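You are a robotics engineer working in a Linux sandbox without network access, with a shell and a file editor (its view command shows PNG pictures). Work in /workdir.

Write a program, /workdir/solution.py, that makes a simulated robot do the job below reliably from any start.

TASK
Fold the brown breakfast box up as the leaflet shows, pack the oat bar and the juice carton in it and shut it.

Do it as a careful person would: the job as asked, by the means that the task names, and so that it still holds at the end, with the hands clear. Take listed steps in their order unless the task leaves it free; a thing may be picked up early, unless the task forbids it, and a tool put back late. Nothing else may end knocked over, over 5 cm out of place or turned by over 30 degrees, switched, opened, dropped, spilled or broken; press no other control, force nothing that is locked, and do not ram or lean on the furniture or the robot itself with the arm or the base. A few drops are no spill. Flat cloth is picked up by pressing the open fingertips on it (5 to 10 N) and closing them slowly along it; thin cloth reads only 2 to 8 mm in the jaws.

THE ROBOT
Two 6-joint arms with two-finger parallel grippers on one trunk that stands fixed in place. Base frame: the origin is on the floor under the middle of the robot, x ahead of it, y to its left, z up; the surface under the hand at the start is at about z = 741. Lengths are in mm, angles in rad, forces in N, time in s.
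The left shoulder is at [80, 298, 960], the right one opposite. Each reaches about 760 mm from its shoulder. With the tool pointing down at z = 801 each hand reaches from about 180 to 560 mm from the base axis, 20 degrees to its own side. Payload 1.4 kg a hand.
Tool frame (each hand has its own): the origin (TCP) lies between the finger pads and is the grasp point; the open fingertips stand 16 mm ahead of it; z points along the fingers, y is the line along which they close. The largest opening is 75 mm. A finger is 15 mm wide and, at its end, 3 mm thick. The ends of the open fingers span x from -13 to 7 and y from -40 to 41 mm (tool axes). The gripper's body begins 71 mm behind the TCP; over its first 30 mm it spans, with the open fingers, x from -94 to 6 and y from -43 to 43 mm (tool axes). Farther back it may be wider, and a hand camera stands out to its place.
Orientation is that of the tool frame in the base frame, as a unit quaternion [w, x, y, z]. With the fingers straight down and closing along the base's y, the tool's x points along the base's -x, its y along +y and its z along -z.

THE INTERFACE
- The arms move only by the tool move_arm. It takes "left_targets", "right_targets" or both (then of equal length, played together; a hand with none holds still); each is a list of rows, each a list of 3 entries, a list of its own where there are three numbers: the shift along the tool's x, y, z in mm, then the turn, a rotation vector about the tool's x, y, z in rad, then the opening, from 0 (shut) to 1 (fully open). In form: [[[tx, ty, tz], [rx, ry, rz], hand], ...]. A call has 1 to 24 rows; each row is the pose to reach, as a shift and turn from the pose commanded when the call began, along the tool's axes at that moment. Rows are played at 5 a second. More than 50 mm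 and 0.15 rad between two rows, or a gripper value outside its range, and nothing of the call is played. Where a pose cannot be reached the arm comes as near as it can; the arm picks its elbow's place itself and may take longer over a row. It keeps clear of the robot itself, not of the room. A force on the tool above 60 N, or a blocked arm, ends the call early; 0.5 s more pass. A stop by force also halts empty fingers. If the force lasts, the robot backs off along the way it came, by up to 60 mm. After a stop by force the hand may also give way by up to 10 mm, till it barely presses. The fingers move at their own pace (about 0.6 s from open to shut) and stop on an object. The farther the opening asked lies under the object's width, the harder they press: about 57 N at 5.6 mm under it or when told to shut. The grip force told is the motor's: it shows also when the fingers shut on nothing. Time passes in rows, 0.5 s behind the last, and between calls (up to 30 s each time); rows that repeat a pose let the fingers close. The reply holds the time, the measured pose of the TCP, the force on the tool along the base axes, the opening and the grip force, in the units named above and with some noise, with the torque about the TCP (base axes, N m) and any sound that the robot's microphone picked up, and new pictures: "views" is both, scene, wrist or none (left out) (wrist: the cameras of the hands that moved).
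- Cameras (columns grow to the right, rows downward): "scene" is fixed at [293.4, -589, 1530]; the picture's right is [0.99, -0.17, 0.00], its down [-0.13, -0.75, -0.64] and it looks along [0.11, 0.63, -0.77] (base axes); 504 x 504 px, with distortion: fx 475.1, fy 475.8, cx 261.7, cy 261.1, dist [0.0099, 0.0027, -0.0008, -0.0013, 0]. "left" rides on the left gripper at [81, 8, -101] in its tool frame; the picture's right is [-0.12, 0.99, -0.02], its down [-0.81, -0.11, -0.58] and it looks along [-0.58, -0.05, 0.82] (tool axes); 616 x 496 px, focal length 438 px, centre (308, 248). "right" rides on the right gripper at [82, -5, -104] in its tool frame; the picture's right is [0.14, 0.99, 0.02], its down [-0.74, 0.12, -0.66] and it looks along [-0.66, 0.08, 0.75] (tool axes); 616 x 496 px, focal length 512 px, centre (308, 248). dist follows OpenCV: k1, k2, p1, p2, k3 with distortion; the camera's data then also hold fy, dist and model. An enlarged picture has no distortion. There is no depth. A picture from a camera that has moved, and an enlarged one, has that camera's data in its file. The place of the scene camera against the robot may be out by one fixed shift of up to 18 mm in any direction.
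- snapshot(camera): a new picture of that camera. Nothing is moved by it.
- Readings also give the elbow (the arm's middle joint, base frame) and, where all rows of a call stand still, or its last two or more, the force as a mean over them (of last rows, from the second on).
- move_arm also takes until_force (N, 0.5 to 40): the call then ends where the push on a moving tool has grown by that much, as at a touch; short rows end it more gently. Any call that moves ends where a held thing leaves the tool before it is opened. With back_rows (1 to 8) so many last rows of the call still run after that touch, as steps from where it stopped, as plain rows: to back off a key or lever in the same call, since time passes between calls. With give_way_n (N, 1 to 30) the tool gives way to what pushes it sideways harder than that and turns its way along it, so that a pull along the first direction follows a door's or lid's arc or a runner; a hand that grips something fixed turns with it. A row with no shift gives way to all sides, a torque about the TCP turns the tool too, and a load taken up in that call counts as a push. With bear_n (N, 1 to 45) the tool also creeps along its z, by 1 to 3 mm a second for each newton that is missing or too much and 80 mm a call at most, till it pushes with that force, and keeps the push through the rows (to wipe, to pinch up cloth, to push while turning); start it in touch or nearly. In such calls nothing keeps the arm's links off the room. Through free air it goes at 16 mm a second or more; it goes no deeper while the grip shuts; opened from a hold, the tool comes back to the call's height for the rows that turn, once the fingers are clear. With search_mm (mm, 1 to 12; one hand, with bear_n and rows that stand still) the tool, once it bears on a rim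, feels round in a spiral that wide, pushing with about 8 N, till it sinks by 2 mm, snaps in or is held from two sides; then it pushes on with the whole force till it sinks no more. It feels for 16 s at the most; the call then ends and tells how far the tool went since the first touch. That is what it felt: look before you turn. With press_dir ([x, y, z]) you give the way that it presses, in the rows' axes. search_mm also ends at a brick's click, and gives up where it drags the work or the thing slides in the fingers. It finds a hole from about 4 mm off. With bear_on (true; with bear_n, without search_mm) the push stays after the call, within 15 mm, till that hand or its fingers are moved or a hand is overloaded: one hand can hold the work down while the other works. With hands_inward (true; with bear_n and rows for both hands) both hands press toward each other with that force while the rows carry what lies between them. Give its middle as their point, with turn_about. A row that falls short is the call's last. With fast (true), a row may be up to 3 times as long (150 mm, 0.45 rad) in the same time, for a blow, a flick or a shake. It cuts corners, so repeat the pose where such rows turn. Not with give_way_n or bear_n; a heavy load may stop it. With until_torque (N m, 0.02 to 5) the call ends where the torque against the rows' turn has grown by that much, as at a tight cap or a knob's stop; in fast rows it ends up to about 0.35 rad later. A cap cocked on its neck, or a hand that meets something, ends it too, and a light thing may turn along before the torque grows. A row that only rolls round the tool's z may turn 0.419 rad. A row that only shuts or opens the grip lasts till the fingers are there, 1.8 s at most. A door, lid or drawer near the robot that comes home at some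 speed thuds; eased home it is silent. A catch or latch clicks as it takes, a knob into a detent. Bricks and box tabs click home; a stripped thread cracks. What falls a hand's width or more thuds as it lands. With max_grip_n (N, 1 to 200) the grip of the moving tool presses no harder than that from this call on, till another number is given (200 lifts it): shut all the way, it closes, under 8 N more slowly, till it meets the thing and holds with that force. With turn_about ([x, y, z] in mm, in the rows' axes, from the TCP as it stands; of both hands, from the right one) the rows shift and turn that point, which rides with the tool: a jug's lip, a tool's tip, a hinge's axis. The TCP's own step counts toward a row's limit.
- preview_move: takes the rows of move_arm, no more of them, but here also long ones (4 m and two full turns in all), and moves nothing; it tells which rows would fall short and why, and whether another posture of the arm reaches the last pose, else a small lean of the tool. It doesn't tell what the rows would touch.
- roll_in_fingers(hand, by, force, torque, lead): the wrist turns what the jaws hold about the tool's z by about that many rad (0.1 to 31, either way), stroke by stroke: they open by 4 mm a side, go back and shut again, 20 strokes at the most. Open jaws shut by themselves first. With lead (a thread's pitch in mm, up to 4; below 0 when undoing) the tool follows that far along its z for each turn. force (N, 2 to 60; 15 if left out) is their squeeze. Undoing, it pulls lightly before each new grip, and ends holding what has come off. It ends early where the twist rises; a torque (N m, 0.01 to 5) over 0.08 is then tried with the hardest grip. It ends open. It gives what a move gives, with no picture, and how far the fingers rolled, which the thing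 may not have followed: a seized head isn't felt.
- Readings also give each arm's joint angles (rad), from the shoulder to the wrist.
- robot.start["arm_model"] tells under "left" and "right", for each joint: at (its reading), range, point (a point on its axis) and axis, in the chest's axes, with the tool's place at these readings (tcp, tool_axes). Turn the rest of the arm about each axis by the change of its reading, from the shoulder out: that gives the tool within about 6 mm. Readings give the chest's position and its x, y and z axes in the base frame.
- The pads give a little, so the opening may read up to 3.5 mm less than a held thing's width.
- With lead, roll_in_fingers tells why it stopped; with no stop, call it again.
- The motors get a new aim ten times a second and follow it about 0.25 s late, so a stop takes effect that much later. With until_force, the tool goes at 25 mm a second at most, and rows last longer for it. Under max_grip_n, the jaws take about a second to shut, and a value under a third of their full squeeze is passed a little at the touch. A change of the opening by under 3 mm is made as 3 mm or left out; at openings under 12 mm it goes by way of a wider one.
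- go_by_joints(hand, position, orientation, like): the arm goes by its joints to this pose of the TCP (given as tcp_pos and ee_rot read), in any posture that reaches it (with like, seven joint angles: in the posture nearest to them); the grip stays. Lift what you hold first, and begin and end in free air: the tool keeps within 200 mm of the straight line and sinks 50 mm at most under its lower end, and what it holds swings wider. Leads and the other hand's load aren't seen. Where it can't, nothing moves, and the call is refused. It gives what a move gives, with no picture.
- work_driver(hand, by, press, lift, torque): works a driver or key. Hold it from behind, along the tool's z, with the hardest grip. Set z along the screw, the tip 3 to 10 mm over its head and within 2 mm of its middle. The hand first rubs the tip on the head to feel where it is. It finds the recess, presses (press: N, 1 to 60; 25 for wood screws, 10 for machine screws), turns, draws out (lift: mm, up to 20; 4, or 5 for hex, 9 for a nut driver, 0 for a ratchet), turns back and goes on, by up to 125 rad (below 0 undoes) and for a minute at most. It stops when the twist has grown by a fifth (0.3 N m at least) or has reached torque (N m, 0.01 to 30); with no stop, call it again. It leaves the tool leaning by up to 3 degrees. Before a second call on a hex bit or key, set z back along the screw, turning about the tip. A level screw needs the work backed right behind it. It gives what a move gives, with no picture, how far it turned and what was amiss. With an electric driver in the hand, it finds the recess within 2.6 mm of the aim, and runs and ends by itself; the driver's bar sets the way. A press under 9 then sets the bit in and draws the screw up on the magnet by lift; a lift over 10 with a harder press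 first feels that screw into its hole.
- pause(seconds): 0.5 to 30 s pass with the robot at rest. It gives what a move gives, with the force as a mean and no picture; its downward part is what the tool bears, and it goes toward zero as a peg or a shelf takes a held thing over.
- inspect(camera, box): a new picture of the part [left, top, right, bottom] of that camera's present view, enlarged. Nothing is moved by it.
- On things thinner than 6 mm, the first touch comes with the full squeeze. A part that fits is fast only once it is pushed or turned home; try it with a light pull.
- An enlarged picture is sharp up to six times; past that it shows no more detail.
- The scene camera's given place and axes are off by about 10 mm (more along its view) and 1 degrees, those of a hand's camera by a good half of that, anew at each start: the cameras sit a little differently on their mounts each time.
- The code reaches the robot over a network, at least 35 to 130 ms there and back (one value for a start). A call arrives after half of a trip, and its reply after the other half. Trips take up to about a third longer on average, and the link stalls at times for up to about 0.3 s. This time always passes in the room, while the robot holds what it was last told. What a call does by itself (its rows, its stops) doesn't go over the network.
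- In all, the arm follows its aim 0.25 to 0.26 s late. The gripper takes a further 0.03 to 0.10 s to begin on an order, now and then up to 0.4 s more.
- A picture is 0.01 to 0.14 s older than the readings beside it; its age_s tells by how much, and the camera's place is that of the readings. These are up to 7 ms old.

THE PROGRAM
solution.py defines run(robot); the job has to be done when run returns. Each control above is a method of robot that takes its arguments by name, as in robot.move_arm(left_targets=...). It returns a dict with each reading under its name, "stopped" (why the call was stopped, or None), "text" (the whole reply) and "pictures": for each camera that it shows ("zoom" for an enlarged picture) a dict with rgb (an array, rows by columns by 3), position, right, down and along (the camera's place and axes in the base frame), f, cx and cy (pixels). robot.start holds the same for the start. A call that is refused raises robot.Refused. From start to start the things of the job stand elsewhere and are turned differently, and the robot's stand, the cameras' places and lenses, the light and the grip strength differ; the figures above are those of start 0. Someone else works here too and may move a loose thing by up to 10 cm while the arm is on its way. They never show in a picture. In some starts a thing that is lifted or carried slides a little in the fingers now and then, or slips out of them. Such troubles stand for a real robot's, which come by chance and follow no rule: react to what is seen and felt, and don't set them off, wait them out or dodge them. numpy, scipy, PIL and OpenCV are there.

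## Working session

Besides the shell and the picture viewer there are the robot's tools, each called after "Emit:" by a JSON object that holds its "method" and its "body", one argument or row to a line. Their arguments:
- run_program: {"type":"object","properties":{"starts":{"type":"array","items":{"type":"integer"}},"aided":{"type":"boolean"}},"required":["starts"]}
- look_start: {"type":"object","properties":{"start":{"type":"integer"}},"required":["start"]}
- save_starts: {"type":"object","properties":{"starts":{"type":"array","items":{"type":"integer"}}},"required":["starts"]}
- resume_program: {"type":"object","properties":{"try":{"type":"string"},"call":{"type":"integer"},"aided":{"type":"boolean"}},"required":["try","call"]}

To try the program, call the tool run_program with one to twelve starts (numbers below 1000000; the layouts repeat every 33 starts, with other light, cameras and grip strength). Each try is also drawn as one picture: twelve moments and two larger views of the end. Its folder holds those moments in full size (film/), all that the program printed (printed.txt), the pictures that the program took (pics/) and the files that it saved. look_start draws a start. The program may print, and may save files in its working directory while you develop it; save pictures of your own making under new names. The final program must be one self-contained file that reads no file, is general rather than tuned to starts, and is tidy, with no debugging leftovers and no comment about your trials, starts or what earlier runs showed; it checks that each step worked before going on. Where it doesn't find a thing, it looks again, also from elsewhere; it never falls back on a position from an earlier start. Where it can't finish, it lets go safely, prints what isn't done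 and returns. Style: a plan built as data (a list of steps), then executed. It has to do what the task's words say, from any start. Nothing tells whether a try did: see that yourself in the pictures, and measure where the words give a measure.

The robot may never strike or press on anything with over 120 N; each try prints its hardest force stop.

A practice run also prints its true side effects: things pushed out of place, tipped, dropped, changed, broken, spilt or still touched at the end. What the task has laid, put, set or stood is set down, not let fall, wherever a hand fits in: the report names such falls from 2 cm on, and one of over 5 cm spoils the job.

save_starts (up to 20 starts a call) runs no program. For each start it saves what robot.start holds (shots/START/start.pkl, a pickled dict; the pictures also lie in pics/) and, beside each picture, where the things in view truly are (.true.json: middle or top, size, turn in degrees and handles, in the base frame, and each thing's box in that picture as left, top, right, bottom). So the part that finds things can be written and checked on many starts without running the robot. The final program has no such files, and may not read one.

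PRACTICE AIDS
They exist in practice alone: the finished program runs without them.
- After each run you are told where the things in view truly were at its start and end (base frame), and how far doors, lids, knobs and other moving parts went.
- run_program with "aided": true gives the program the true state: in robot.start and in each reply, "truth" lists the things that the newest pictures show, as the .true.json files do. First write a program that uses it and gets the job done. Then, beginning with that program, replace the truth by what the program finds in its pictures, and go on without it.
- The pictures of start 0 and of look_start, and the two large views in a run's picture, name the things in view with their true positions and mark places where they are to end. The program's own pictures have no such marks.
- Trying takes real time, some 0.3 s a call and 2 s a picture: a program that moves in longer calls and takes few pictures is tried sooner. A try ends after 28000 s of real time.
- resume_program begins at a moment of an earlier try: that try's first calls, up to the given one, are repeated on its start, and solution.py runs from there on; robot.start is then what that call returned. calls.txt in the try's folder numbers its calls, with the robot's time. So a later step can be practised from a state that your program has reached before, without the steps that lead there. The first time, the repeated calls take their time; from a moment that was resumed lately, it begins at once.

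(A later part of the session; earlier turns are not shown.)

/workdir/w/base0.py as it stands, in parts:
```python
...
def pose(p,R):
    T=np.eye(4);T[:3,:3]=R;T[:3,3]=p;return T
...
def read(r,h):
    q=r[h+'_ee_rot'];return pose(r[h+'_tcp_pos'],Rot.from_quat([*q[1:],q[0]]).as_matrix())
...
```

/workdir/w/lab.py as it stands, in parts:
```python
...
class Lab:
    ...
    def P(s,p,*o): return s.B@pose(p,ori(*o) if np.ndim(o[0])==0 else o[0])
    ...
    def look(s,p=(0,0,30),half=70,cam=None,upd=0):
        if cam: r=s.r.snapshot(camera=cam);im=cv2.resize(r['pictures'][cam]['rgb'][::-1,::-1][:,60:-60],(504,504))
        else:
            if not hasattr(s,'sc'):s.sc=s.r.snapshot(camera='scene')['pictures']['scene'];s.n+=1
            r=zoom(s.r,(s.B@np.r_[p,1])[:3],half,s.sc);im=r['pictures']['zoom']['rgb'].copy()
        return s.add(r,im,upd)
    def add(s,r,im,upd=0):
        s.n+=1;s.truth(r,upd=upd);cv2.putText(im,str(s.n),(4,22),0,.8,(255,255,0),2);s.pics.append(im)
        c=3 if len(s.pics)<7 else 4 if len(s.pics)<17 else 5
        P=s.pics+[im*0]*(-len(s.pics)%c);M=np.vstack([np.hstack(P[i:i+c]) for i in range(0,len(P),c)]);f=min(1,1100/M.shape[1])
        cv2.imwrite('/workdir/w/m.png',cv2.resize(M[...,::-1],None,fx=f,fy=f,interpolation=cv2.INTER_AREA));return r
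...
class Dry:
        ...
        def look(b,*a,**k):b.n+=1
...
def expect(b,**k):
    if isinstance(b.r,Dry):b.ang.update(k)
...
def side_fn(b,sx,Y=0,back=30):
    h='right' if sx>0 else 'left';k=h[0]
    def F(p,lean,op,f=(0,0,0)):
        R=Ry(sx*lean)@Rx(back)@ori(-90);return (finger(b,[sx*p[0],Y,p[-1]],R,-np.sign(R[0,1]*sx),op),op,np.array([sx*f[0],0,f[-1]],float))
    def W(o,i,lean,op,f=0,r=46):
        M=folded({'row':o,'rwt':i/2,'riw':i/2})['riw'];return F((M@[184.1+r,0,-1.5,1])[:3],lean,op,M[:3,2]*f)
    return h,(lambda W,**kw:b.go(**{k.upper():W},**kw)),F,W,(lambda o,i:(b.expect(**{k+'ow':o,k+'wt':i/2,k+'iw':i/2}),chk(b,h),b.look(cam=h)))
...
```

Emit:
{"method": "resume_program", "body": {
  "try": "035_start6",
  "call": 137,
  "aided": true
}}

```text
start 6: the program ran to its end; ended at 348 s after 20 calls; force stops 0; side effects: togo left back ear is still touched; togo right inner is still touched; picture: runs/039_start6/film.png
truly, at the start (base frame, mm): brown breakfast box middle [405.0, 51.0, 734.0], turned -86.0 degrees; oat bar middle [398.0, 422.0, 742.0], turned -111.0 degrees; brown breakfast box inside top [409.0, 51.0, 735.0], turned -86.0 degrees; juice carton middle [639.0, -189.0, 748.0], turned -176.0 degrees; brown breakfast box left front ear middle [297.0, 179.0, 734.0], turned to -0.0 degrees (shut 90.0, open 0.0); brown breakfast box left outer wall middle [396.0, 194.0, 734.0], turned to 0.0 degrees (shut 90.0, open 0.0); brown breakfast box left wall top middle [393.0, 231.0, 734.0], turned to 0.0 degrees (shut 90.0, open 0.0); brown breakfast box left inner wall middle [391.0, 269.0, 734.0], turned to 0.0 degrees (shut 90.0, open 0.0); brown breakfast box front wall middle [304.0, 45.0, 734.0], turned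 to 0.0 degrees (shut 90.0, open 0.0); brown breakfast box left back ear middle [496.0, 192.0, 734.0], turned to 0.0 degrees (shut 90.0, open 0.0); brown breakfast box back wall middle [506.0, 57.0, 734.0], turned to -0.0 degrees (shut 90.0, open 0.0); brown breakfast box right inner wall middle [418.0, -167.0, 734.0], turned to 0.0 degrees (shut 90.0, open 0.0); brown breakfast box right front ear middle [314.0, -90.0, 734.0], turned to -0.0 degrees (shut 90.0, open 0.0); brown breakfast box right outer wall middle [414.0, -92.0, 734.0], turned to 0.0 degrees (shut 90.0, open 0.0); brown breakfast box right wall top middle [416.0, -130.0, 734.0], turned to 0.0 degrees (shut 90.0, open 0.0); brown breakfast box left lid wing middle [598.0, 186.0, 734.0], turned to 0.0 degrees (shut 90.0, open 0.0)
truly, at the end (base frame, mm): brown breakfast box middle [430.0, -4.0, 734.0], turned -85.0 degrees; oat bar middle [398.0, 422.0, 742.0], turned -111.0 degrees; brown breakfast box inside top [434.0, -4.0, 735.0], turned -85.0 degrees; juice carton middle [639.0, -189.0, 748.0], turned -176.0 degrees; brown breakfast box right inner wall middle [438.0, -93.0, 771.0], turned to 59.4 degrees (shut 90.0, open 0.0); brown breakfast box left back ear middle [486.0, 136.0, 767.0], turned to -2.2 degrees (shut 90.0, open 0.0); brown breakfast box right outer wall middle [439.0, -113.0, 769.0], turned to 89.1 degrees (shut 90.0, open 0.0); brown breakfast box right wall top middle [439.0, -110.0, 803.0], turned to 98.1 degrees (shut 90.0, open 0.0); brown breakfast box right front ear middle [402.0, -112.0, 768.0], turned to 89.5 degrees (shut 90.0, open 0.0); brown breakfast box left outer wall middle [418.0, 138.0, 734.0], turned to 0.5 degrees (shut 90.0, open 0.0); brown breakfast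 box left lid wing middle [486.0, 124.0, 869.0], turned to 0.0 degrees (shut 90.0, open 0.0); brown breakfast box left wall top middle [415.0, 176.0, 735.0], turned to 1.2 degrees (shut 90.0, open 0.0); brown breakfast box front wall middle [363.0, -10.0, 768.0], turned to 88.1 degrees (shut 90.0, open 0.0); brown breakfast box back wall middle [497.0, 1.0, 769.0], turned to 90.1 degrees (shut 90.0, open 0.0); brown breakfast box left inner wall middle [412.0, 213.0, 736.0], turned to 0.8 degrees (shut 90.0, open 0.0); brown breakfast box right lid wing middle [505.0, -122.0, 869.0], turned to 3.2 degrees (shut 90.0, open 0.0)
truly, parts that move: brown breakfast box left front ear turns from 90 (shut) to 0 (open) degrees: -0 at the start, -41.8 to -0 on the way, -41.8 at the end; brown breakfast box left outer wall turns from 90 (shut) to 0 (open) degrees: 0 at the start, 0 to 3 on the way, 0.5 at the end; brown breakfast box left wall top turns from 90 (shut) to 0 (open) degrees: 0 at the start, -0.3 to 3.4 on the way, 1.2 at the end; brown breakfast box left inner wall turns from 90 (shut) to 0 (open) degrees: 0 at the start, 0 to 0.8 on the way, 0.8 at the end; brown breakfast box front wall turns from 90 (shut) to 0 (open) degrees: 0 at the start, 0 to 90 on the way, 88.1 at the end; brown breakfast box left back ear turns from 90 (shut) to 0 (open) degrees: 0 at the start, -5.3 to 0.5 on the way, -2.2 at the end; brown breakfast box back wall turns from 90 (shut) to 0 (open) degrees: -0 at the start, -0 to 91.8 on the way, 90.1 at the end; brown breakfast box right inner wall turns from 90 (shut) to 0 (open) degrees: 0 at the start, 0 to 60.4 on the way, 59.4 at the end
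resumed (np.float64(1.4999999999999005), '/workdir/runs/035_start6/state.pkl')
   # 3  box [-0.1 -0.   0. ] -0.0 t0 bw=72 lfe=-42 rfe=84 rlw=3
5 l [-127.    63.8   39.4] err [ -1.6 -11.6  -1.4] f [ 2.6  3.3 -3.6] op 2.2
   # 6  box [ 6.4 -2.5  1. ] 6.1 t0 bw=89 lbe=-5
7 l [-131.7   63.8   36.8] err [ 1.7 -3.8  2.5] f [ 0.   1.4 -0.4] op 2.2
7 r [268.   0.   8.] err [-2.1 -4.2 -2.4] f [0.3 0.6 0.4] op 0.0
   # 8  box [ 8.4  2.1 19. ] 3.8 t7 bw=92 fw=90 low=3 lwt=3 rbe=82
9 r [232.   0.   8.] err [ 1.1 -1.7 -1.9] f [-0.7  0.7  0. ] op 0.0
10 l [-125.6   63.8   40. ] err [-1.5 -6.7 -3.6] f [ 2.1  1.1 -8.1] op 2.2
10 r [224.9   0.   29.9] err [ 2.2 -2.3 -4.7] f [-1.3  0.7 -0.1] op 0.0
   # 11  box [6.9 1.5 0. ] 5.0 t0 lbe=-4 low=1 lwt=1 riw=9 row=14 rwt=10
12 r [183.6   0.   93.6] err [-0.  -1.9 -3.3] f [-0.6 -0.1  1. ] op 0.0
13 r [102.7   0.  123.1] err [-0.9 -2.6  0.6] f [-1.4  0.5 -0.4] op 0.0
   # 14  box [6.4 1.7 0. ] 5.3 t0 bw=90 fw=88 rfe=90 row=90
15 r [88.1  0.  63.4] err [-17.1  -0.5  21.7] f [ -2.8   6.1 -12. ] op 67.0
   # 16  box [ 4.4 -0.3  0. ] 3.9 t0 lbe=-2 riw=13 rwt=100
17 r [91.5  0.  42.8] err [-18.    8.2  10.3] f [ 3.7  0.5 -3.6] op 47.5
   # 18  box [ 4.4 -0.3  0. ] 3.9 t0 riw=60
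19 r [110.   0.  30.] err [-19.3   9.    7.5] f [ 2.8 -0.7 -0.1] op 0.0
   # 20  box [ 4.6 -0.3  0. ] 4.0 t0 rwt=98
```

View /workdir/w/m.png

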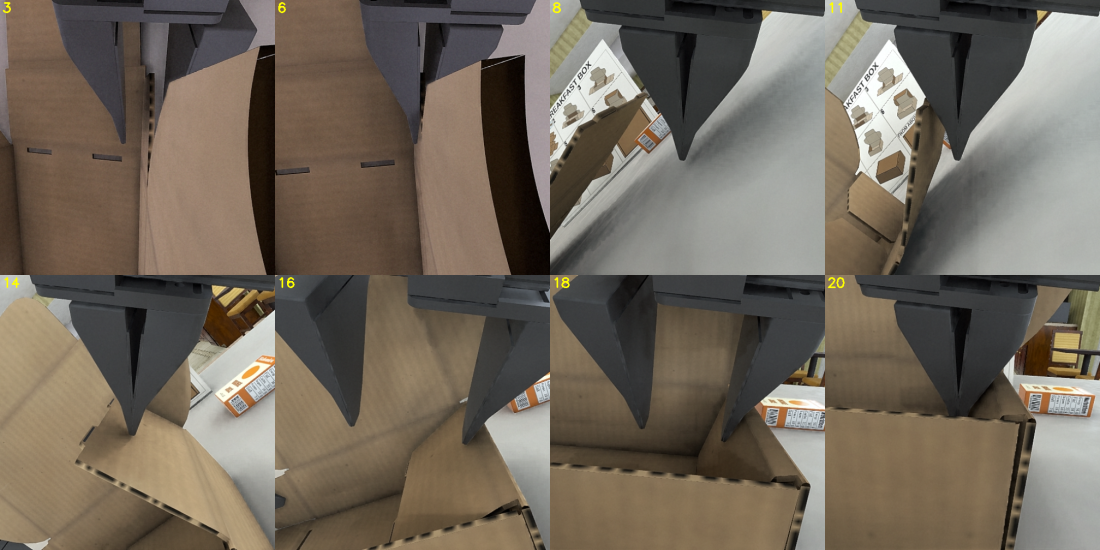

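```bash
cd /workdir; tail -8 runs/039_start6/calls.txt; cat > solution.py <<'E'
exec(open('/workdir/w/lab.py').read())
def run(robot):
    b=Lab(robot);P=b.P;b.expect(fw=91,lfe=-42,rfe=84,rbe=82,bw=72)
    h,go,F,W,ex=side_fn(b,1);b.look(cam=h,upd=1)
    go([W(90,30,42,0,1.5),W(90,50,30,20,1.5),W(90,70,15,50,2),W(90,90,10,75,2)],v=60);ex(90,90)
    go([W(90,105,8,70,2),W(90,120,4,64,2),W(90,135,0,54,2)],v=40);ex(90,135)
    go([F([107-o/2-c,z],0,o) for o,z,c in((44,35,12),(34,30,10),(24,27,6),(16,25,3),(8,25,0),(0,25,0))],hold=3);ex(90,180)
    go([F([92,25],0,30),F([92,25],0,30),F([92,100],0,30)]);ex(90,180)
    b.go(L=[(None,25),(None,25),b.a['left'].goal@pose([0,0,-80],np.eye(3))],v=80);b.look(cam='left');robot.pause(seconds=20);b.look(cam='right',upd=1)
E
```

```text
150 340.4 s move_arm
151 340.5 s snapshot
152 342.9 s move_arm
153 343.0 s snapshot
154 344.9 s move_arm
155 344.9 s snapshot
156 347.4 s move_arm
157 347.5 s snapshot
```

Emit:
{"method": "resume_program", "body": {
  "try": "039_start6",
  "call": 151,
  "aided": true
}}

```text
start 6: the program ran to its end; ended at 373 s after 13 calls; force stops 0; side effects: none; picture: runs/040_start6/film.png
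truly, at the start (base frame, mm): brown breakfast box middle [405.0, 51.0, 734.0], turned -86.0 degrees; oat bar middle [398.0, 422.0, 742.0], turned -111.0 degrees; brown breakfast box inside top [409.0, 51.0, 735.0], turned -86.0 degrees; juice carton middle [639.0, -189.0, 748.0], turned -176.0 degrees; brown breakfast box left front ear middle [297.0, 179.0, 734.0], turned to -0.0 degrees (shut 90.0, open 0.0); brown breakfast box left outer wall middle [396.0, 194.0, 734.0], turned to 0.0 degrees (shut 90.0, open 0.0); brown breakfast box left wall top middle [393.0, 231.0, 734.0], turned to 0.0 degrees (shut 90.0, open 0.0); brown breakfast box left inner wall middle [391.0, 269.0, 734.0], turned to 0.0 degrees (shut 90.0, open 0.0); brown breakfast box front wall middle [304.0, 45.0, 734.0], turned to 0.0 degrees (shut 90.0, open 0.0); brown breakfast box left back ear middle [496.0, 192.0, 734.0], turned to 0.0 degrees (shut 90.0, open 0.0); brown breakfast box back wall middle [506.0, 57.0, 734.0], turned to -0.0 degrees (shut 90.0, open 0.0); brown breakfast box right inner wall middle [418.0, -167.0, 734.0], turned to 0.0 degrees (shut 90.0, open 0.0); brown breakfast box right front ear middle [314.0, -90.0, 734.0], turned to -0.0 degrees (shut 90.0, open 0.0); brown breakfast box right outer wall middle [414.0, -92.0, 734.0], turned to 0.0 degrees (shut 90.0, open 0.0); brown breakfast box right wall top middle [416.0, -130.0, 734.0], turned to 0.0 degrees (shut 90.0, open 0.0); brown breakfast box left lid wing middle [598.0, 186.0, 734.0], turned to 0.0 degrees (shut 90.0, open 0.0)
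truly, at the end (base frame, mm): brown breakfast box middle [428.0, -5.0, 734.0], turned -85.0 degrees; oat bar middle [398.0, 422.0, 742.0], turned -111.0 degrees; brown breakfast box inside top [432.0, -5.0, 735.0], turned -85.0 degrees; juice carton middle [639.0, -189.0, 748.0], turned -176.0 degrees; brown breakfast box right inner wall middle [439.0, -132.0, 814.0], turned to 46.6 degrees (shut 90.0, open 0.0); brown breakfast box right wall top middle [441.0, -158.0, 790.0], turned to 45.4 degrees (shut 90.0, open 0.0); brown breakfast box left lid wing middle [514.0, 125.0, 866.0], turned to 0.0 degrees (shut 90.0, open 0.0); brown breakfast box right front ear middle [400.0, -116.0, 768.0], turned to 85.4 degrees (shut 90.0, open 0.0); brown breakfast box left back ear middle [490.0, 135.0, 766.0], turned to 0.6 degrees (shut 90.0, open 0.0); brown breakfast box right outer wall middle [439.0, -136.0, 760.0], turned to 49.0 degrees (shut 90.0, open 0.0); brown breakfast box right lid wing middle [533.0, -120.0, 866.0], turned to 3.2 degrees (shut 90.0, open 0.0); brown breakfast box left wall top middle [413.0, 175.0, 735.0], turned to 1.1 degrees (shut 90.0, open 0.0); brown breakfast box left inner wall middle [410.0, 212.0, 736.0], turned to 0.8 degrees (shut 90.0, open 0.0); brown breakfast box left outer wall middle [416.0, 137.0, 734.0], turned to 0.4 degrees (shut 90.0, open 0.0); brown breakfast box front wall middle [361.0, -11.0, 768.0], turned to 88.1 degrees (shut 90.0, open 0.0); brown breakfast box lid middle [524.0, 3.0, 865.0], turned to -0.2 degrees (shut 90.0, open 0.0)
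truly, parts that move: brown breakfast box left front ear turns from 90 (shut) to 0 (open) degrees: -0 at the start, -41.8 to -0 on the way, -41.8 at the end; brown breakfast box left outer wall turns from 90 (shut) to 0 (open) degrees: 0 at the start, 0 to 3 on the way, 0.4 at the end; brown breakfast box left wall top turns from 90 (shut) to 0 (open) degrees: 0 at the start, 0 to 1.1 on the way, 1.1 at the end; brown breakfast box left inner wall turns from 90 (shut) to 0 (open) degrees: 0 at the start, 0 to 0.8 on the way, 0.8 at the end; brown breakfast box front wall turns from 90 (shut) to 0 (open) degrees: 0 at the start, 0 to 90 on the way, 88.1 at the end; brown breakfast box left back ear turns from 90 (shut) to 0 (open) degrees: 0 at the start, -5.3 to 0.6 on the way, 0.6 at the end; brown breakfast box back wall turns from 90 (shut) to 0 (open) degrees: -0 at the start, -0 to 91.8 on the way, 77.1 at the end; brown breakfast box right inner wall turns from 90 (shut) to 0 (open) degrees: 0 at the start, 0 to 91.7 on the way, 46.6 at the end
resumed (np.float64(1.5000000000000426), '/workdir/runs/039_start6/state.pkl')
   # 1  box [6.4 1.7 0. ] 5.3 t0 bw=90 fw=88 lbe=-3 lfe=-42 rbe=90 rfe=90 riw=9 rlw=3 row=90 rwt=10
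2 r [94.5  0.  71.8] err [-6.4  1.4 -0.4] f [ 1.3 -1.  -1.2] op 75.1
   # 3  box [-0.7 -1.1  0. ] -0.7 t0 riw=12 row=80 rwt=84
4 r [94.5  0.  42.8] err [0.9 1.7 2.8] f [ 1.  -0.  -1.4] op 54.3
   # 5  box [-0.7 -1.1  0. ] -0.7 t0 riw=72 row=85 rwt=62
6 r [107.   0.  25.] err [-4.5  3.8 11.2] f [-0.4  1.5 -3.2] op 15.7
   # 7  box [ 0.1 -0.8  0. ] -0.5 t0 riw=92 row=90 rwt=78
8 r [107.   0. 100.] err [-5.6  1.9  3. ] f [ 0.9 -1.2  1.5] op 29.4
   # 9  box [-1.4 -3.3  0. ] -1.6 t0 rbe=87 rfe=86 riw=47 row=49 rwt=46
10 l [-180.5   75.    98.4] err [ 0.3 -1.1 -1.7] f [-0.2 -0.6  0.1] op 25.1
   # 11  box [-1.2 -4.1  0. ] -1.3 t0 bw=77 lbe=1
   # 12  box [-1.2 -4.1  0. ] -1.3 t0
```

View /workdir/w/m.png

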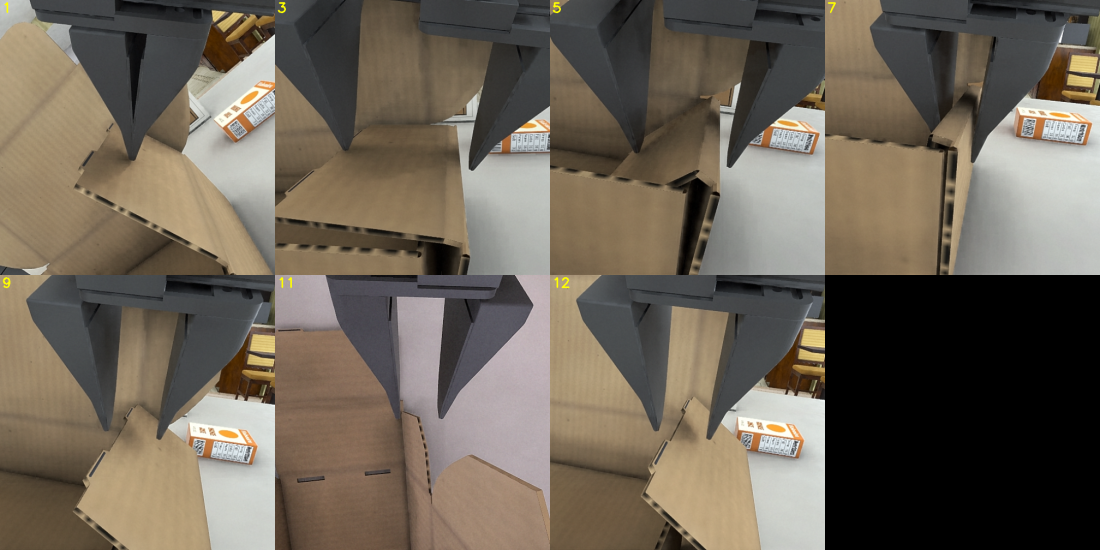

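```bash
cd /workdir; tail -13 runs/040_start6/calls.txt; cat > solution.py <<'E'
exec(open('/workdir/w/lab.py').read())
def run(robot):
    b=Lab(robot);P=b.P;b.expect(fw=91,lfe=-42,rfe=84,rbe=82,bw=72);print(b.last['right_grip_force'])
    h,go,F,W,ex=side_fn(b,1)
    for i in range(2):
        go([F([102-13,30],0,26),F([102-13,12],0,26,[0,-2])],v=40);b.look(cam=h)
        go(F([104,12],0,0),hold=4);print(b.last['right_grip_force']);b.look(cam=h)
    r=robot.inspect(camera='left',box=[230,0,480,200]);b.add(r,cv2.resize(r['pictures']['zoom']['rgb'][::-1,::-1][:,60:-60],(504,504)))
    go([F([90,15],0,30),F([90,15],0,30),F([90,100],0,30)]);ex(90,180)
    b.go(L=[(None,25),(None,25),b.a['left'].goal@pose([0,0,-80],np.eye(3))],v=80);b.look(cam='left');robot.pause(seconds=20);b.look(cam='right',upd=1)
E
```

```text
152 340.6 s snapshot
153 343.1 s move_arm
154 343.2 s snapshot
155 345.0 s move_arm
156 345.1 s snapshot
157 347.6 s move_arm
158 347.6 s snapshot
159 349.5 s move_arm
160 349.6 s snapshot
161 351.9 s move_arm
162 352.1 s snapshot
163 372.8 s pause
164 372.9 s snapshot
```

Emit:
{"method": "resume_program", "body": {
  "try": "040_start6",
  "call": 158,
  "aided": true
}}

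```text
start 6: the program ran to its end; ended at 380 s after 15 calls; force stops 0; side effects: none; picture: runs/041_start6/film.png
truly, at the start (base frame, mm): brown breakfast box middle [405.0, 51.0, 734.0], turned -86.0 degrees; oat bar middle [398.0, 422.0, 742.0], turned -111.0 degrees; brown breakfast box inside top [409.0, 51.0, 735.0], turned -86.0 degrees; juice carton middle [639.0, -189.0, 748.0], turned -176.0 degrees; brown breakfast box left front ear middle [297.0, 179.0, 734.0], turned to -0.0 degrees (shut 90.0, open 0.0); brown breakfast box left outer wall middle [396.0, 194.0, 734.0], turned to 0.0 degrees (shut 90.0, open 0.0); brown breakfast box left wall top middle [393.0, 231.0, 734.0], turned to 0.0 degrees (shut 90.0, open 0.0); brown breakfast box left inner wall middle [391.0, 269.0, 734.0], turned to 0.0 degrees (shut 90.0, open 0.0); brown breakfast box front wall middle [304.0, 45.0, 734.0], turned to 0.0 degrees (shut 90.0, open 0.0); brown breakfast box left back ear middle [496.0, 192.0, 734.0], turned to 0.0 degrees (shut 90.0, open 0.0); brown breakfast box back wall middle [506.0, 57.0, 734.0], turned to -0.0 degrees (shut 90.0, open 0.0); brown breakfast box right inner wall middle [418.0, -167.0, 734.0], turned to 0.0 degrees (shut 90.0, open 0.0); brown breakfast box right front ear middle [314.0, -90.0, 734.0], turned to -0.0 degrees (shut 90.0, open 0.0); brown breakfast box right outer wall middle [414.0, -92.0, 734.0], turned to 0.0 degrees (shut 90.0, open 0.0); brown breakfast box right wall top middle [416.0, -130.0, 734.0], turned to 0.0 degrees (shut 90.0, open 0.0); brown breakfast box left lid wing middle [598.0, 186.0, 734.0], turned to 0.0 degrees (shut 90.0, open 0.0)
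truly, at the end (base frame, mm): brown breakfast box middle [433.0, -8.0, 734.0], turned -84.0 degrees; oat bar middle [398.0, 422.0, 742.0], turned -111.0 degrees; brown breakfast box inside top [437.0, -7.0, 735.0], turned -84.0 degrees; juice carton middle [639.0, -189.0, 748.0], turned -176.0 degrees; brown breakfast box right wall top middle [444.0, -112.0, 804.0], turned to 69.3 degrees (shut 90.0, open 0.0); brown breakfast box left lid wing middle [485.0, 122.0, 869.0], turned to 0.1 degrees (shut 90.0, open 0.0); brown breakfast box right inner wall middle [444.0, -108.0, 771.0], turned to 109.5 degrees (shut 90.0, open 0.0); brown breakfast box right outer wall middle [445.0, -115.0, 769.0], turned to 89.9 degrees (shut 90.0, open 0.0); brown breakfast box right lid wing middle [510.0, -123.0, 869.0], turned to 3.2 degrees (shut 90.0, open 0.0); brown breakfast box left back ear middle [484.0, 134.0, 767.0], turned to -1.2 degrees (shut 90.0, open 0.0); brown breakfast box left wall top middle [413.0, 172.0, 735.0], turned to 1.2 degrees (shut 90.0, open 0.0); brown breakfast box lid middle [498.0, 0.0, 868.0], turned to -0.1 degrees (shut 90.0, open 0.0); brown breakfast box left inner wall middle [409.0, 209.0, 736.0], turned to 0.8 degrees (shut 90.0, open 0.0); brown breakfast box left outer wall middle [417.0, 135.0, 734.0], turned to 0.5 degrees (shut 90.0, open 0.0); brown breakfast box front wall middle [365.0, -15.0, 768.0], turned to 87.1 degrees (shut 90.0, open 0.0); brown breakfast box back wall middle [499.0, 0.0, 769.0], turned to 90.2 degrees (shut 90.0, open 0.0)
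truly, parts that move: brown breakfast box left front ear turns from 90 (shut) to 0 (open) degrees: -0 at the start, -0 to -0 on the way, -0 at the end; brown breakfast box left outer wall turns from 90 (shut) to 0 (open) degrees: 0 at the start, 0 to 0.6 on the way, 0.5 at the end; brown breakfast box left wall top turns from 90 (shut) to 0 (open) degrees: 0 at the start, 0 to 1.2 on the way, 1.2 at the end; brown breakfast box left inner wall turns from 90 (shut) to 0 (open) degrees: 0 at the start, 0 to 0.8 on the way, 0.8 at the end; brown breakfast box front wall turns from 90 (shut) to 0 (open) degrees: 0 at the start, 0 to 88.1 on the way, 87.1 at the end; brown breakfast box left back ear turns from 90 (shut) to 0 (open) degrees: 0 at the start, -4.1 to 0 on the way, -1.2 at the end; brown breakfast box back wall turns from 90 (shut) to 0 (open) degrees: -0 at the start, -0 to 90.3 on the way, 90.2 at the end; brown breakfast box right inner wall turns from 90 (shut) to 0 (open) degrees: 0 at the start, 0 to 110.2 on the way, 109.5 at the end
resumed (np.float64(0.39999999999997726), '/workdir/runs/040_start6/state.pkl')
35.6
1 r [102.   0.  12.] err [-3.1 -2.5 -4.7] f [ 1.4 -2.1  2.4] op 27.0
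   # 2  box [ 0.1 -0.8  0. ] -0.5 t0 bw=90 fw=88 lbe=-3 rfe=90 riw=84 rlw=3 row=89 rwt=83
3 r [104.   0.  12.] err [ 2.3 -1.5 -3.2] f [ 0.1 -1.5  2.9] op 8.4
50.0
   # 4  box [ 0.1 -0.6  0. ] -0.5 t0 riw=109 rwt=71
5 r [102.   0.  12.] err [ 5.1 -9.9 -5.5] f [-0.4  0.6 -1.2] op 26.5
   # 6  box [ 0.1 -0.6  0. ] -0.5 t0
7 r [104.   0.  12.] err [ 3.9 -6.3 -3.9] f [-0.4  0.3  0.7] op 8.4
50.3
   # 8  box [1.5 0.4 0. ] 0.3 t0
   # 9  box [1.5 0.4 0. ] 0.3 t0
10 r [105.   0. 100.] err [-2.6  5.3  2.8] f [ 0.5 -1.2  0.7] op 30.5
   # 11  box [1.5 0.4 0. ] 0.3 t0 rwt=69
12 l [-180.5   75.    98.4] err [ 1.1  1.3 -0.8] f [-0.5 -0.3  0. ] op 25.1
   # 13  box [1.5 0.6 0. ] 0.3 t0 lbe=-1
   # 14  box [1.5 0.6 0. ] 0.3 t0
```

View /workdir/w/m.png

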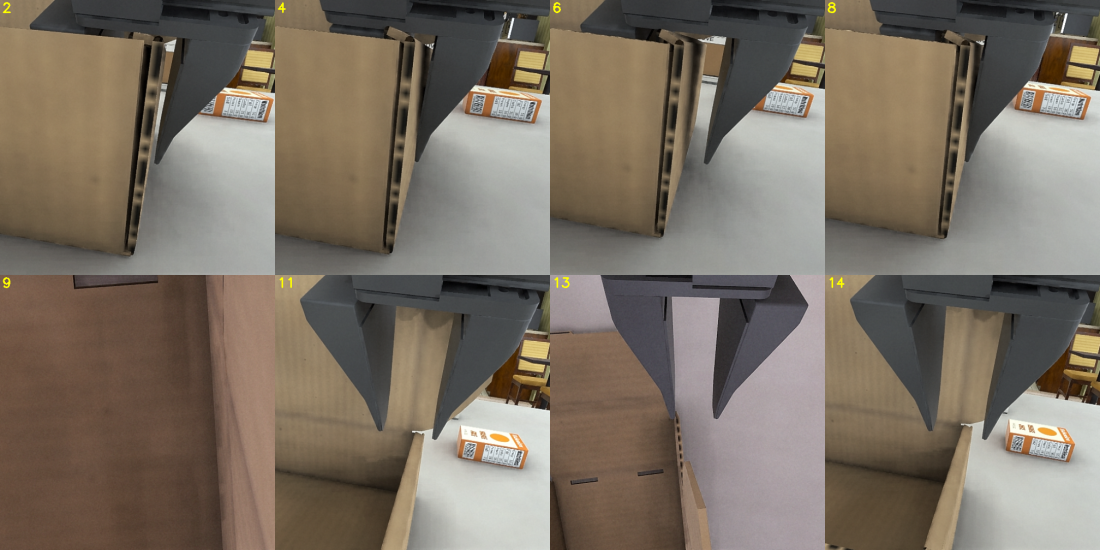

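```bash
cd /workdir; tail -3 runs/041_start6/calls.txt; cat >> w/lab.py <<'E'
def zoomat(b,h,p,half=60):
    c=b.r.snapshot(camera=h)['pictures'][h];d=(b.B@np.r_[p,1])[:3]-c['position'];z=d@c['along'];u=d@c['right']/z*c['f']+308;v=d@c['down']/z*c['f']+248
    u=np.clip(u,half,616-half);v=np.clip(v,half,496-half)
    r=b.r.inspect(camera=h,box=[int(u-half),int(v-half),int(u+half),int(v+half)]);b.add(r,cv2.resize(r['pictures']['zoom']['rgb'][::-1,::-1],(504,504)))
E
cat > solution.py <<'E'
exec(open('/workdir/w/lab.py').read())
def run(robot):
    b=Lab(robot);P=b.P;print(b.last.keys())
    h,go,F,W,ex=side_fn(b,1)
    b.go(L=[P([-160,0,130],-100,200,25),P([-50,-30,90],-150,230,30)]);zoomat(b,'left',[100,0,5],100)
    go([F([104,90],0,0),F([104,74],0,0),F([104,72],0,0,[0,-6])],v=40);zoomat(b,'left',[100,0,5],100);print(b.last['text'])
    go([F([104,72],0,0,[0,-18])],v=40);zoomat(b,'left',[100,0,5],100)
    go([F([104,72],0,0),F([104,100],0,0)],v=40);zoomat(b,'left',[100,0,5],100)
E
```

```text
171 359.3 s snapshot
172 379.9 s pause
173 380.0 s snapshot
```

Emit:
{"method": "resume_program", "body": {
  "try": "041_start6",
  "call": 173,
  "aided": true
}}

```text
start 6: the program ran to its end; ended at 392 s after 12 calls; force stops 0; side effects: none; picture: runs/042_start6/film.png
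truly, at the start (base frame, mm): brown breakfast box middle [405.0, 51.0, 734.0], turned -86.0 degrees; oat bar middle [398.0, 422.0, 742.0], turned -111.0 degrees; brown breakfast box inside top [409.0, 51.0, 735.0], turned -86.0 degrees; juice carton middle [639.0, -189.0, 748.0], turned -176.0 degrees; brown breakfast box left front ear middle [297.0, 179.0, 734.0], turned to -0.0 degrees (shut 90.0, open 0.0); brown breakfast box left outer wall middle [396.0, 194.0, 734.0], turned to 0.0 degrees (shut 90.0, open 0.0); brown breakfast box left wall top middle [393.0, 231.0, 734.0], turned to 0.0 degrees (shut 90.0, open 0.0); brown breakfast box left inner wall middle [391.0, 269.0, 734.0], turned to 0.0 degrees (shut 90.0, open 0.0); brown breakfast box front wall middle [304.0, 45.0, 734.0], turned to 0.0 degrees (shut 90.0, open 0.0); brown breakfast box left back ear middle [496.0, 192.0, 734.0], turned to 0.0 degrees (shut 90.0, open 0.0); brown breakfast box back wall middle [506.0, 57.0, 734.0], turned to -0.0 degrees (shut 90.0, open 0.0); brown breakfast box right inner wall middle [418.0, -167.0, 734.0], turned to 0.0 degrees (shut 90.0, open 0.0); brown breakfast box right front ear middle [314.0, -90.0, 734.0], turned to -0.0 degrees (shut 90.0, open 0.0); brown breakfast box right outer wall middle [414.0, -92.0, 734.0], turned to 0.0 degrees (shut 90.0, open 0.0); brown breakfast box right wall top middle [416.0, -130.0, 734.0], turned to 0.0 degrees (shut 90.0, open 0.0); brown breakfast box left lid wing middle [598.0, 186.0, 734.0], turned to 0.0 degrees (shut 90.0, open 0.0)
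truly, at the end (base frame, mm): brown breakfast box middle [433.0, -7.0, 734.0], turned -84.0 degrees; oat bar middle [398.0, 422.0, 742.0], turned -111.0 degrees; brown breakfast box inside top [437.0, -7.0, 735.0], turned -84.0 degrees; juice carton middle [639.0, -189.0, 748.0], turned -176.0 degrees; brown breakfast box right wall top middle [445.0, -112.0, 804.0], turned to 69.4 degrees (shut 90.0, open 0.0); brown breakfast box right inner wall middle [444.0, -108.0, 771.0], turned to 109.3 degrees (shut 90.0, open 0.0); brown breakfast box right outer wall middle [445.0, -115.0, 769.0], turned to 89.9 degrees (shut 90.0, open 0.0); brown breakfast box right front ear middle [407.0, -116.0, 769.0], turned to 89.6 degrees (shut 90.0, open 0.0); brown breakfast box right back ear middle [485.0, -107.0, 770.0], turned to 89.6 degrees (shut 90.0, open 0.0); brown breakfast box front wall middle [365.0, -15.0, 768.0], turned to 87.1 degrees (shut 90.0, open 0.0); brown breakfast box right lid wing middle [527.0, -121.0, 868.0], turned to 3.2 degrees (shut 90.0, open 0.0); brown breakfast box left front ear middle [331.0, 109.0, 766.0], turned to -41.8 degrees (shut 90.0, open 0.0); brown breakfast box lid middle [514.0, 2.0, 867.0], turned to -0.3 degrees (shut 90.0, open 0.0); brown breakfast box back wall middle [503.0, 1.0, 768.0], turned to 83.6 degrees (shut 90.0, open 0.0); brown breakfast box left outer wall middle [417.0, 135.0, 734.0], turned to 0.4 degrees (shut 90.0, open 0.0); brown breakfast box left lid wing middle [501.0, 124.0, 868.0], turned to 0.1 degrees (shut 90.0, open 0.0)
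truly, parts that move: brown breakfast box left front ear turns from 90 (shut) to 0 (open) degrees: -0 at the start, -41.8 to -0 on the way, -41.8 at the end; brown breakfast box left outer wall turns from 90 (shut) to 0 (open) degrees: 0 at the start, 0 to 0.5 on the way, 0.4 at the end; brown breakfast box left wall top turns from 90 (shut) to 0 (open) degrees: 0 at the start, 0 to 1.2 on the way, 1.2 at the end; brown breakfast box left inner wall turns from 90 (shut) to 0 (open) degrees: 0 at the start, 0 to 0.8 on the way, 0.8 at the end; brown breakfast box front wall turns from 90 (shut) to 0 (open) degrees: 0 at the start, 0 to 88.1 on the way, 87.1 at the end; brown breakfast box left back ear turns from 90 (shut) to 0 (open) degrees: 0 at the start, -4.1 to 0 on the way, -1.2 at the end; brown breakfast box back wall turns from 90 (shut) to 0 (open) degrees: -0 at the start, -0 to 90.3 on the way, 83.6 at the end; brown breakfast box right inner wall turns from 90 (shut) to 0 (open) degrees: 0 at the start, 0 to 110.2 on the way, 109.3 at the end
resumed (np.float64(65.30000000000001), '/workdir/runs/041_start6/state.pkl')
dict_keys(['stopped', 'text', 'time_s', 'left_tcp_pos', 'left_ee_rot', 'left_ft_force', 'left_moment', 'left_opening', 'left_grip_force', 'left_joint angles', 'left_elbow', 'right_tcp_pos', 'right_ee_rot', 'right_ft_force', 'right_moment', 'right_opening', 'right_grip_force', 'right_joint angles', 'right_elbow', 'chest position', 'chest axes', 'taken', 'truth', 'pictures', 'arm_model'])
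1 l [-50. -30.  90.] err [-1.1 -1.7 -1.8] f [-0.2 -0.   0.5] op 25.1
   # 2  box [1.5 0.6 0. ] 0.3 t0 bw=90 fw=87 lfe=-42 rbe=90 rfe=90 riw=110 rlw=3 row=90 rwt=69
3 r [104.   0.  72.] err [ 0.1 -4.4  3.3] f [-0.2  1.8 -8.1] op 0.0
   # 4  box [1.3 0.7 0. ] 0.3 t0 bw=84
time_s: 387.7
left_tcp_pos: [387.5, 31.0, 843.6]
left_ee_rot: [0.291, 0.434, 0.851, -0.058]
left_ft_force: [-0.3, 0.4, 2.4]
left_moment: [-0.02, 0.13, -0.03]
left_opening: 25.1
left_grip_force: 0.0
left_joint angles: [0.723, 0.363, 0.0, 2.04, 0.136, 1.602, -0.229]
left_elbow: [145.2, 224.9, 1207.0]
right_tcp_pos: [433.2, -105.1, 826.0]
right_ee_rot: [0.27, -0.037, 0.962, 0.026]
right_ft_force: [-1.4, -2.5, 12.0]
right_moment: [-0.04, 0.15, 0.06]
right_opening: 0.0
right_grip_force: 33.9
right_joint angles: [0.52, 0.433, 0.0, 1.988, 0.204, 1.768, 0.391]
right_elbow: [174.1, -235.0, 1200.0]
right joints allow a turn about the tool's z of: [1.571, -1.222]
chest position: [-0.2, -0.0, 959.9]
chest axes: [[1.0, 0.0, 0.0002], [0.0, 1.0, 0.0], [-0.0002, 0.0, 1.0]]
5 r [104.   0.  72.] err [ 0.8 -7.4  0.2] f [  0.1   0.6 -16.7] op 0.0
   # 6  box [1.3 0.7 0. ] 0.3 t0
7 r [104.   0. 100.] err [-0.1 -0.6 -2. ] f [ 0.2 -0.3  0.7] op 0.0
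   # 8  box [1.3 0.7 0. ] 0.3 t0
```

View /workdir/w/m.png

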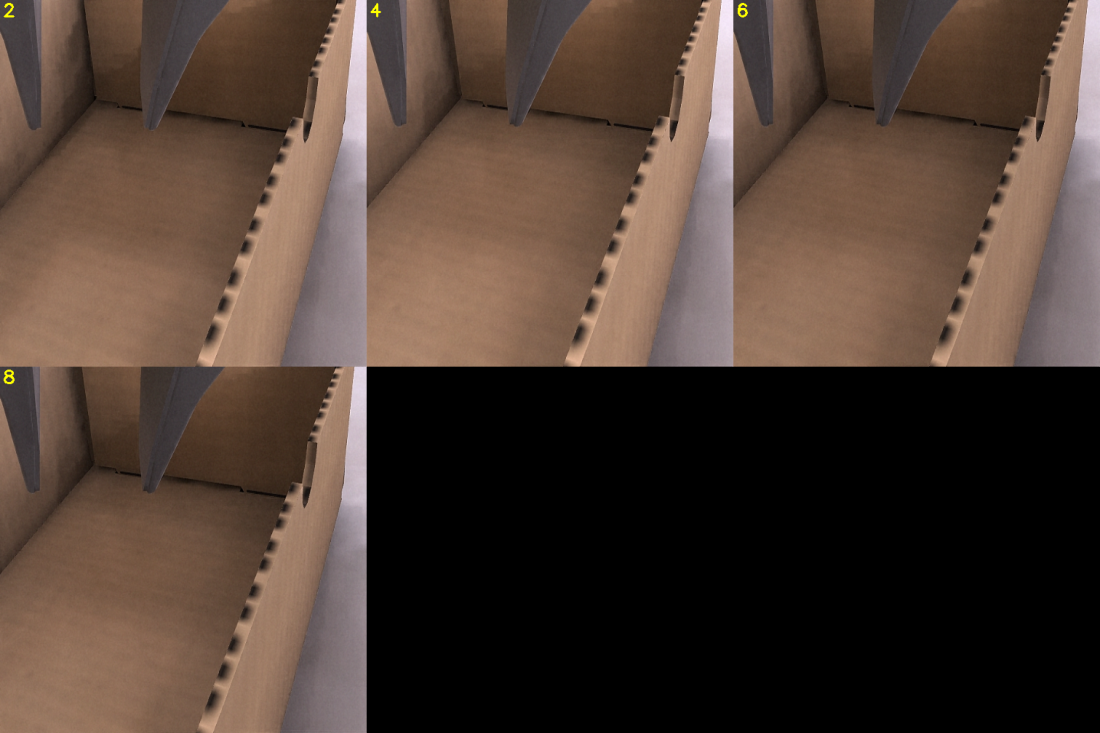

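```bash
cd /workdir; sed -n 158,164p runs/041_start6/calls.txt; cat > solution.py <<'E'
exec(open('/workdir/w/lab.py').read())
def run(robot):
    b=Lab(robot);P=b.P
    h,go,F,W,ex=side_fn(b,1)
    b.go(L=[(None,25),(None,25),b.a['left'].goal@pose([0,0,-80],np.eye(3))],v=80)
    b.go(L=[P([-160,0,130],-100,200,25),P([-70,-30,70],-150,200,35)]);zoomat(b,'left',[100,0,5],100)
    for n in(6,12,20,30,45,200):
        go(F([104,12],0,0),hold=6,max_grip_n=n);print({k:v for k,v in b.last.items() if not k.startswith(('left','chest','text','truth','arm_m','right_j','right_e','right_t','right_m'))});zoomat(b,'left',[100,0,5],100)
E
```

```text
158 347.6 s snapshot
159 349.6 s move_arm
160 349.7 s snapshot
161 351.3 s move_arm
162 351.4 s snapshot
163 353.2 s move_arm
164 353.3 s snapshot
```

Emit:
{"method": "resume_program", "body": {
  "try": "041_start6",
  "call": 160,
  "aided": true
}}

```text
start 6: the program ran to its end; ended at 371 s after 22 calls; force stops 0; side effects: togo right side is still touched; togo right inner is still touched; togo right roll is still touched; picture: runs/043_start6/film.png
truly, at the start (base frame, mm): brown breakfast box middle [405.0, 51.0, 734.0], turned -86.0 degrees; oat bar middle [398.0, 422.0, 742.0], turned -111.0 degrees; brown breakfast box inside top [409.0, 51.0, 735.0], turned -86.0 degrees; juice carton middle [639.0, -189.0, 748.0], turned -176.0 degrees; brown breakfast box left front ear middle [297.0, 179.0, 734.0], turned to -0.0 degrees (shut 90.0, open 0.0); brown breakfast box left outer wall middle [396.0, 194.0, 734.0], turned to 0.0 degrees (shut 90.0, open 0.0); brown breakfast box left wall top middle [393.0, 231.0, 734.0], turned to 0.0 degrees (shut 90.0, open 0.0); brown breakfast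 box left inner wall middle [391.0, 269.0, 734.0], turned to 0.0 degrees (shut 90.0, open 0.0); brown breakfast box front wall middle [304.0, 45.0, 734.0], turned to 0.0 degrees (shut 90.0, open 0.0); brown breakfast box left back ear middle [496.0, 192.0, 734.0], turned to 0.0 degrees (shut 90.0, open 0.0); brown breakfast box back wall middle [506.0, 57.0, 734.0], turned to -0.0 degrees (shut 90.0, open 0.0); brown breakfast box right inner wall middle [418.0, -167.0, 734.0], turned to 0.0 degrees (shut 90.0, open 0.0); brown breakfast box right front ear middle [314.0, -90.0, 734.0], turned to -0.0 degrees (shut 90.0, open 0.0); brown breakfast box right outer wall middle [414.0, -92.0, 734.0], turned to 0.0 degrees (shut 90.0, open 0.0); brown breakfast box right wall top middle [416.0, -130.0, 734.0], turned to 0.0 degrees (shut 90.0, open 0.0); brown breakfast box left lid wing middle [598.0, 186.0, 734.0], turned to 0.0 degrees (shut 90.0, open 0.0)
truly, at the end (base frame, mm): brown breakfast box middle [431.0, -6.0, 734.0], turned -83.0 degrees; brown breakfast box inside top [435.0, -6.0, 736.0], turned -83.0 degrees; juice carton middle [639.0, -189.0, 748.0], turned -176.0 degrees; brown breakfast box right outer wall middle [444.0, -114.0, 769.0], turned to 90.0 degrees (shut 90.0, open 0.0); brown breakfast box right inner wall middle [443.0, -108.0, 772.0], turned to 110.6 degrees (shut 90.0, open 0.0); brown breakfast box right front ear middle [406.0, -115.0, 768.0], turned to 89.6 degrees (shut 90.0, open 0.0); brown breakfast box right back ear middle [483.0, -106.0, 771.0], turned to 89.6 degrees (shut 90.0, open 0.0); brown breakfast box right wall top middle [443.0, -111.0, 805.0], turned to 69.5 degrees (shut 90.0, open 0.0); brown breakfast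 box left front ear middle [329.0, 110.0, 766.0], turned to -41.7 degrees (shut 90.0, open 0.0); brown breakfast box front wall middle [364.0, -14.0, 768.0], turned to 88.1 degrees (shut 90.0, open 0.0); brown breakfast box left outer wall middle [414.0, 136.0, 734.0], turned to 0.0 degrees (shut 90.0, open 0.0); brown breakfast box left back ear middle [485.0, 136.0, 768.0], turned to -1.2 degrees (shut 90.0, open 0.0); brown breakfast box left lid wing middle [497.0, 125.0, 869.0], turned to 0.1 degrees (shut 90.0, open 0.0); brown breakfast box back wall middle [501.0, 2.0, 769.0], turned to 83.6 degrees (shut 90.0, open 0.0); brown breakfast box right lid wing middle [525.0, -119.0, 869.0], turned to 3.2 degrees (shut 90.0, open 0.0); brown breakfast box lid middle [512.0, 3.0, 868.0], turned to -0.2 degrees (shut 90.0, open 0.0)
truly, parts that move: brown breakfast box left front ear turns from 90 (shut) to 0 (open) degrees: -0 at the start, -41.8 to -0 on the way, -41.7 at the end; brown breakfast box left outer wall turns from 90 (shut) to 0 (open) degrees: 0 at the start, 0 to 0.5 on the way, 0 at the end; brown breakfast box left wall top turns from 90 (shut) to 0 (open) degrees: 0 at the start, 0 to 1.2 on the way, 0.9 at the end; brown breakfast box left inner wall turns from 90 (shut) to 0 (open) degrees: 0 at the start, 0 to 0.8 on the way, 0.7 at the end; brown breakfast box front wall turns from 90 (shut) to 0 (open) degrees: 0 at the start, 0 to 88.1 on the way, 88.1 at the end; brown breakfast box left back ear turns from 90 (shut) to 0 (open) degrees: 0 at the start, -3.2 to 0 on the way, -1.2 at the end; brown breakfast box back wall turns from 90 (shut) to 0 (open) degrees: -0 at the start, -0 to 90.1 on the way, 83.6 at the end; brown breakfast box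 right inner wall turns from 90 (shut) to 0 (open) degrees: 0 at the start, 0 to 110.6 on the way, 110.6 at the end
resumed (np.float64(0.7999999999999545), '/workdir/runs/041_start6/state.pkl')
1 l [-180.5   75.    98.4] err [ 0.5 -1.9 -0.8] f [-0.1 -0.1 -0. ] op 25.1
2 l [-70. -30.  70.] err [-3.3 -2.4 -4.3] f [-0.2 -0.2  1.4] op 25.1
   # 3  box [ 3.3 -1.4  0. ] -0.3 t0 bw=84 fw=88 lfe=-42 rbe=90 rfe=90 riw=85 row=89 rwt=83
4 r [104.   0.  12.] err [-0.7 -1.4 -3.9] f [ 0.7 -1.3  2.4] op 23.2
{'stopped': None, 'time_s': 360.0, 'right_ft_force': [0.5, 2.4, -0.2], 'right_opening': 23.2, 'right_grip_force': 3.9, "right joints allow a turn about the tool's z of": [1.571, -2.443], 'pictures': {}}
   # 5  box [ 3.5 -1.6  0. ] -0.2 t0 riw=86
6 r [104.   0.  12.] err [-0.5 -1.3 -3.9] f [ 0.7 -1.6  3.1] op 22.4
{'stopped': None, 'time_s': 362.2, 'right_ft_force': [0.6, 1.6, 2.2], 'right_opening': 22.4, 'right_grip_force': 8.1, "right joints allow a turn about the tool's z of": [1.571, -2.443], 'pictures': {}}
   # 7  box [ 3.5 -1.4  0. ] -0.0 t0 rwt=81
8 r [104.   0.  12.] err [-0.3 -1.1 -3.9] f [ 0.7 -2.   3.9] op 20.8
{'stopped': None, 'time_s': 364.4, 'right_ft_force': [1.6, 1.4, 1.5], 'right_opening': 20.8, 'right_grip_force': 16.2, "right joints allow a turn about the tool's z of": [1.571, -2.443], 'pictures': {}}
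   # 9  box [ 3.1 -1.3  0. ] 0.1 t0 riw=92 rwt=78
10 r [104.   0.  12.] err [ 2.  -0.2 -2.8] f [ 0.2 -2.6  4.8] op 8.6
{'stopped': None, 'time_s': 366.6, 'right_ft_force': [0.9, 2.0, 0.5], 'right_opening': 8.6, 'right_grip_force': 29.1, "right joints allow a turn about the tool's z of": [1.571, -2.443], 'pictures': {}}
   # 11  box [-0.1 -1.   0. ] 0.7 t0 riw=111 rwt=69
12 r [104.   0.  12.] err [ 2.  -0.3 -2.8] f [ 0.2 -2.7  4.9] op 8.4
{'stopped': None, 'time_s': 368.9, 'right_ft_force': [1.4, 1.5, -0.9], 'right_opening': 8.4, 'right_grip_force': 50.1, "right joints allow a turn about the tool's z of": [1.571, -2.443], 'pictures': {}}
   # 13  box [-0.1 -1.2  0. ] 0.8 t0
14 r [104.   0.  12.] err [ 2.1 -0.3 -2.7] f [ 0.1 -2.3  4.3] op 8.4
{'stopped': None, 'time_s': 371.1, 'right_ft_force': [2.2, 1.1, -0.5], 'right_opening': 8.4, 'right_grip_force': 50.4, "right joints allow a turn about the tool's z of": [1.571, -2.443], 'pictures': {}}
   # 15  box [-0.1 -1.2  0. ] 0.8 t0
```

View /workdir/w/m.png

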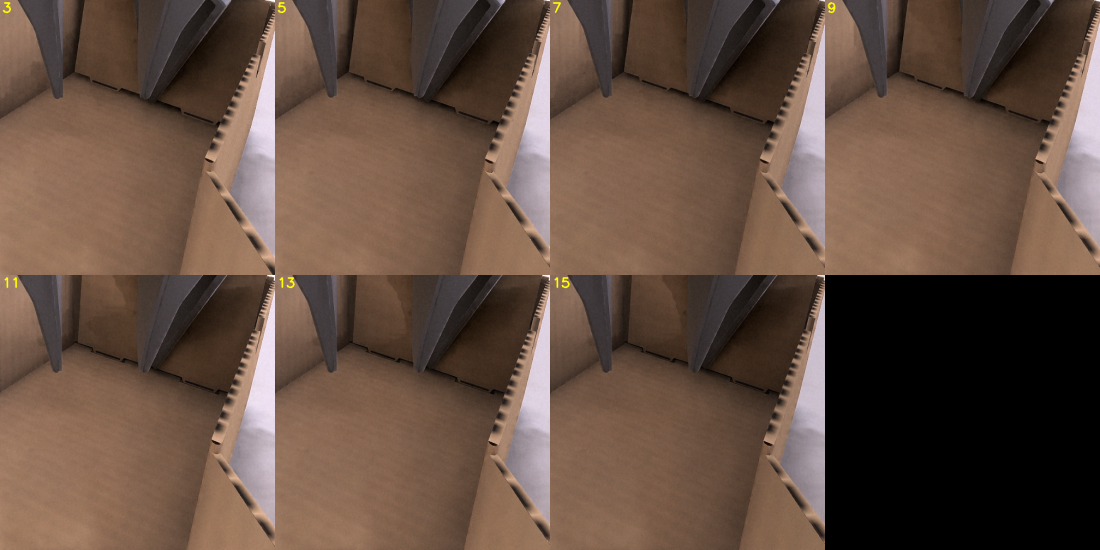

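```bash
cd /workdir; cat > solution.py <<'E'
exec(open('/workdir/w/lab.py').read())
def run(robot):
    b=Lab(robot);P=b.P
    h,go,F,W,ex=side_fn(b,1)
    def z():
        zoomat(b,'left',[100,-35,4],36);r=robot.snapshot(camera='left');print([(t['name'][20:],t.get('now'),t.get('centre',[0,0,0])[2]) for t in r['truth'] if t['name'][20:] in('','right outer wall','right wall top','right inner wall')])
    z();go([F([92,12],0,24)],hold=2);z()
    go([F([92,95],0,24),F([100,95],0,0),F([100,75],0,0),F([100,72],0,0,[0,-10])],v=60);z()
    go([F([100,72],0,0,[0,-25])],v=40);z()
    go([F([100,72],0,0,[0,-40])],v=40);z()
    go([F([100,72],0,0),F([104,100],0,0)],v=40);z()
    print([t for t in robot.snapshot(camera='left')['truth'] if 'right inner' in t['name']])
E
tail -1 runs/043_start6/calls.txt
```

```text
182 371.3 s inspect
```

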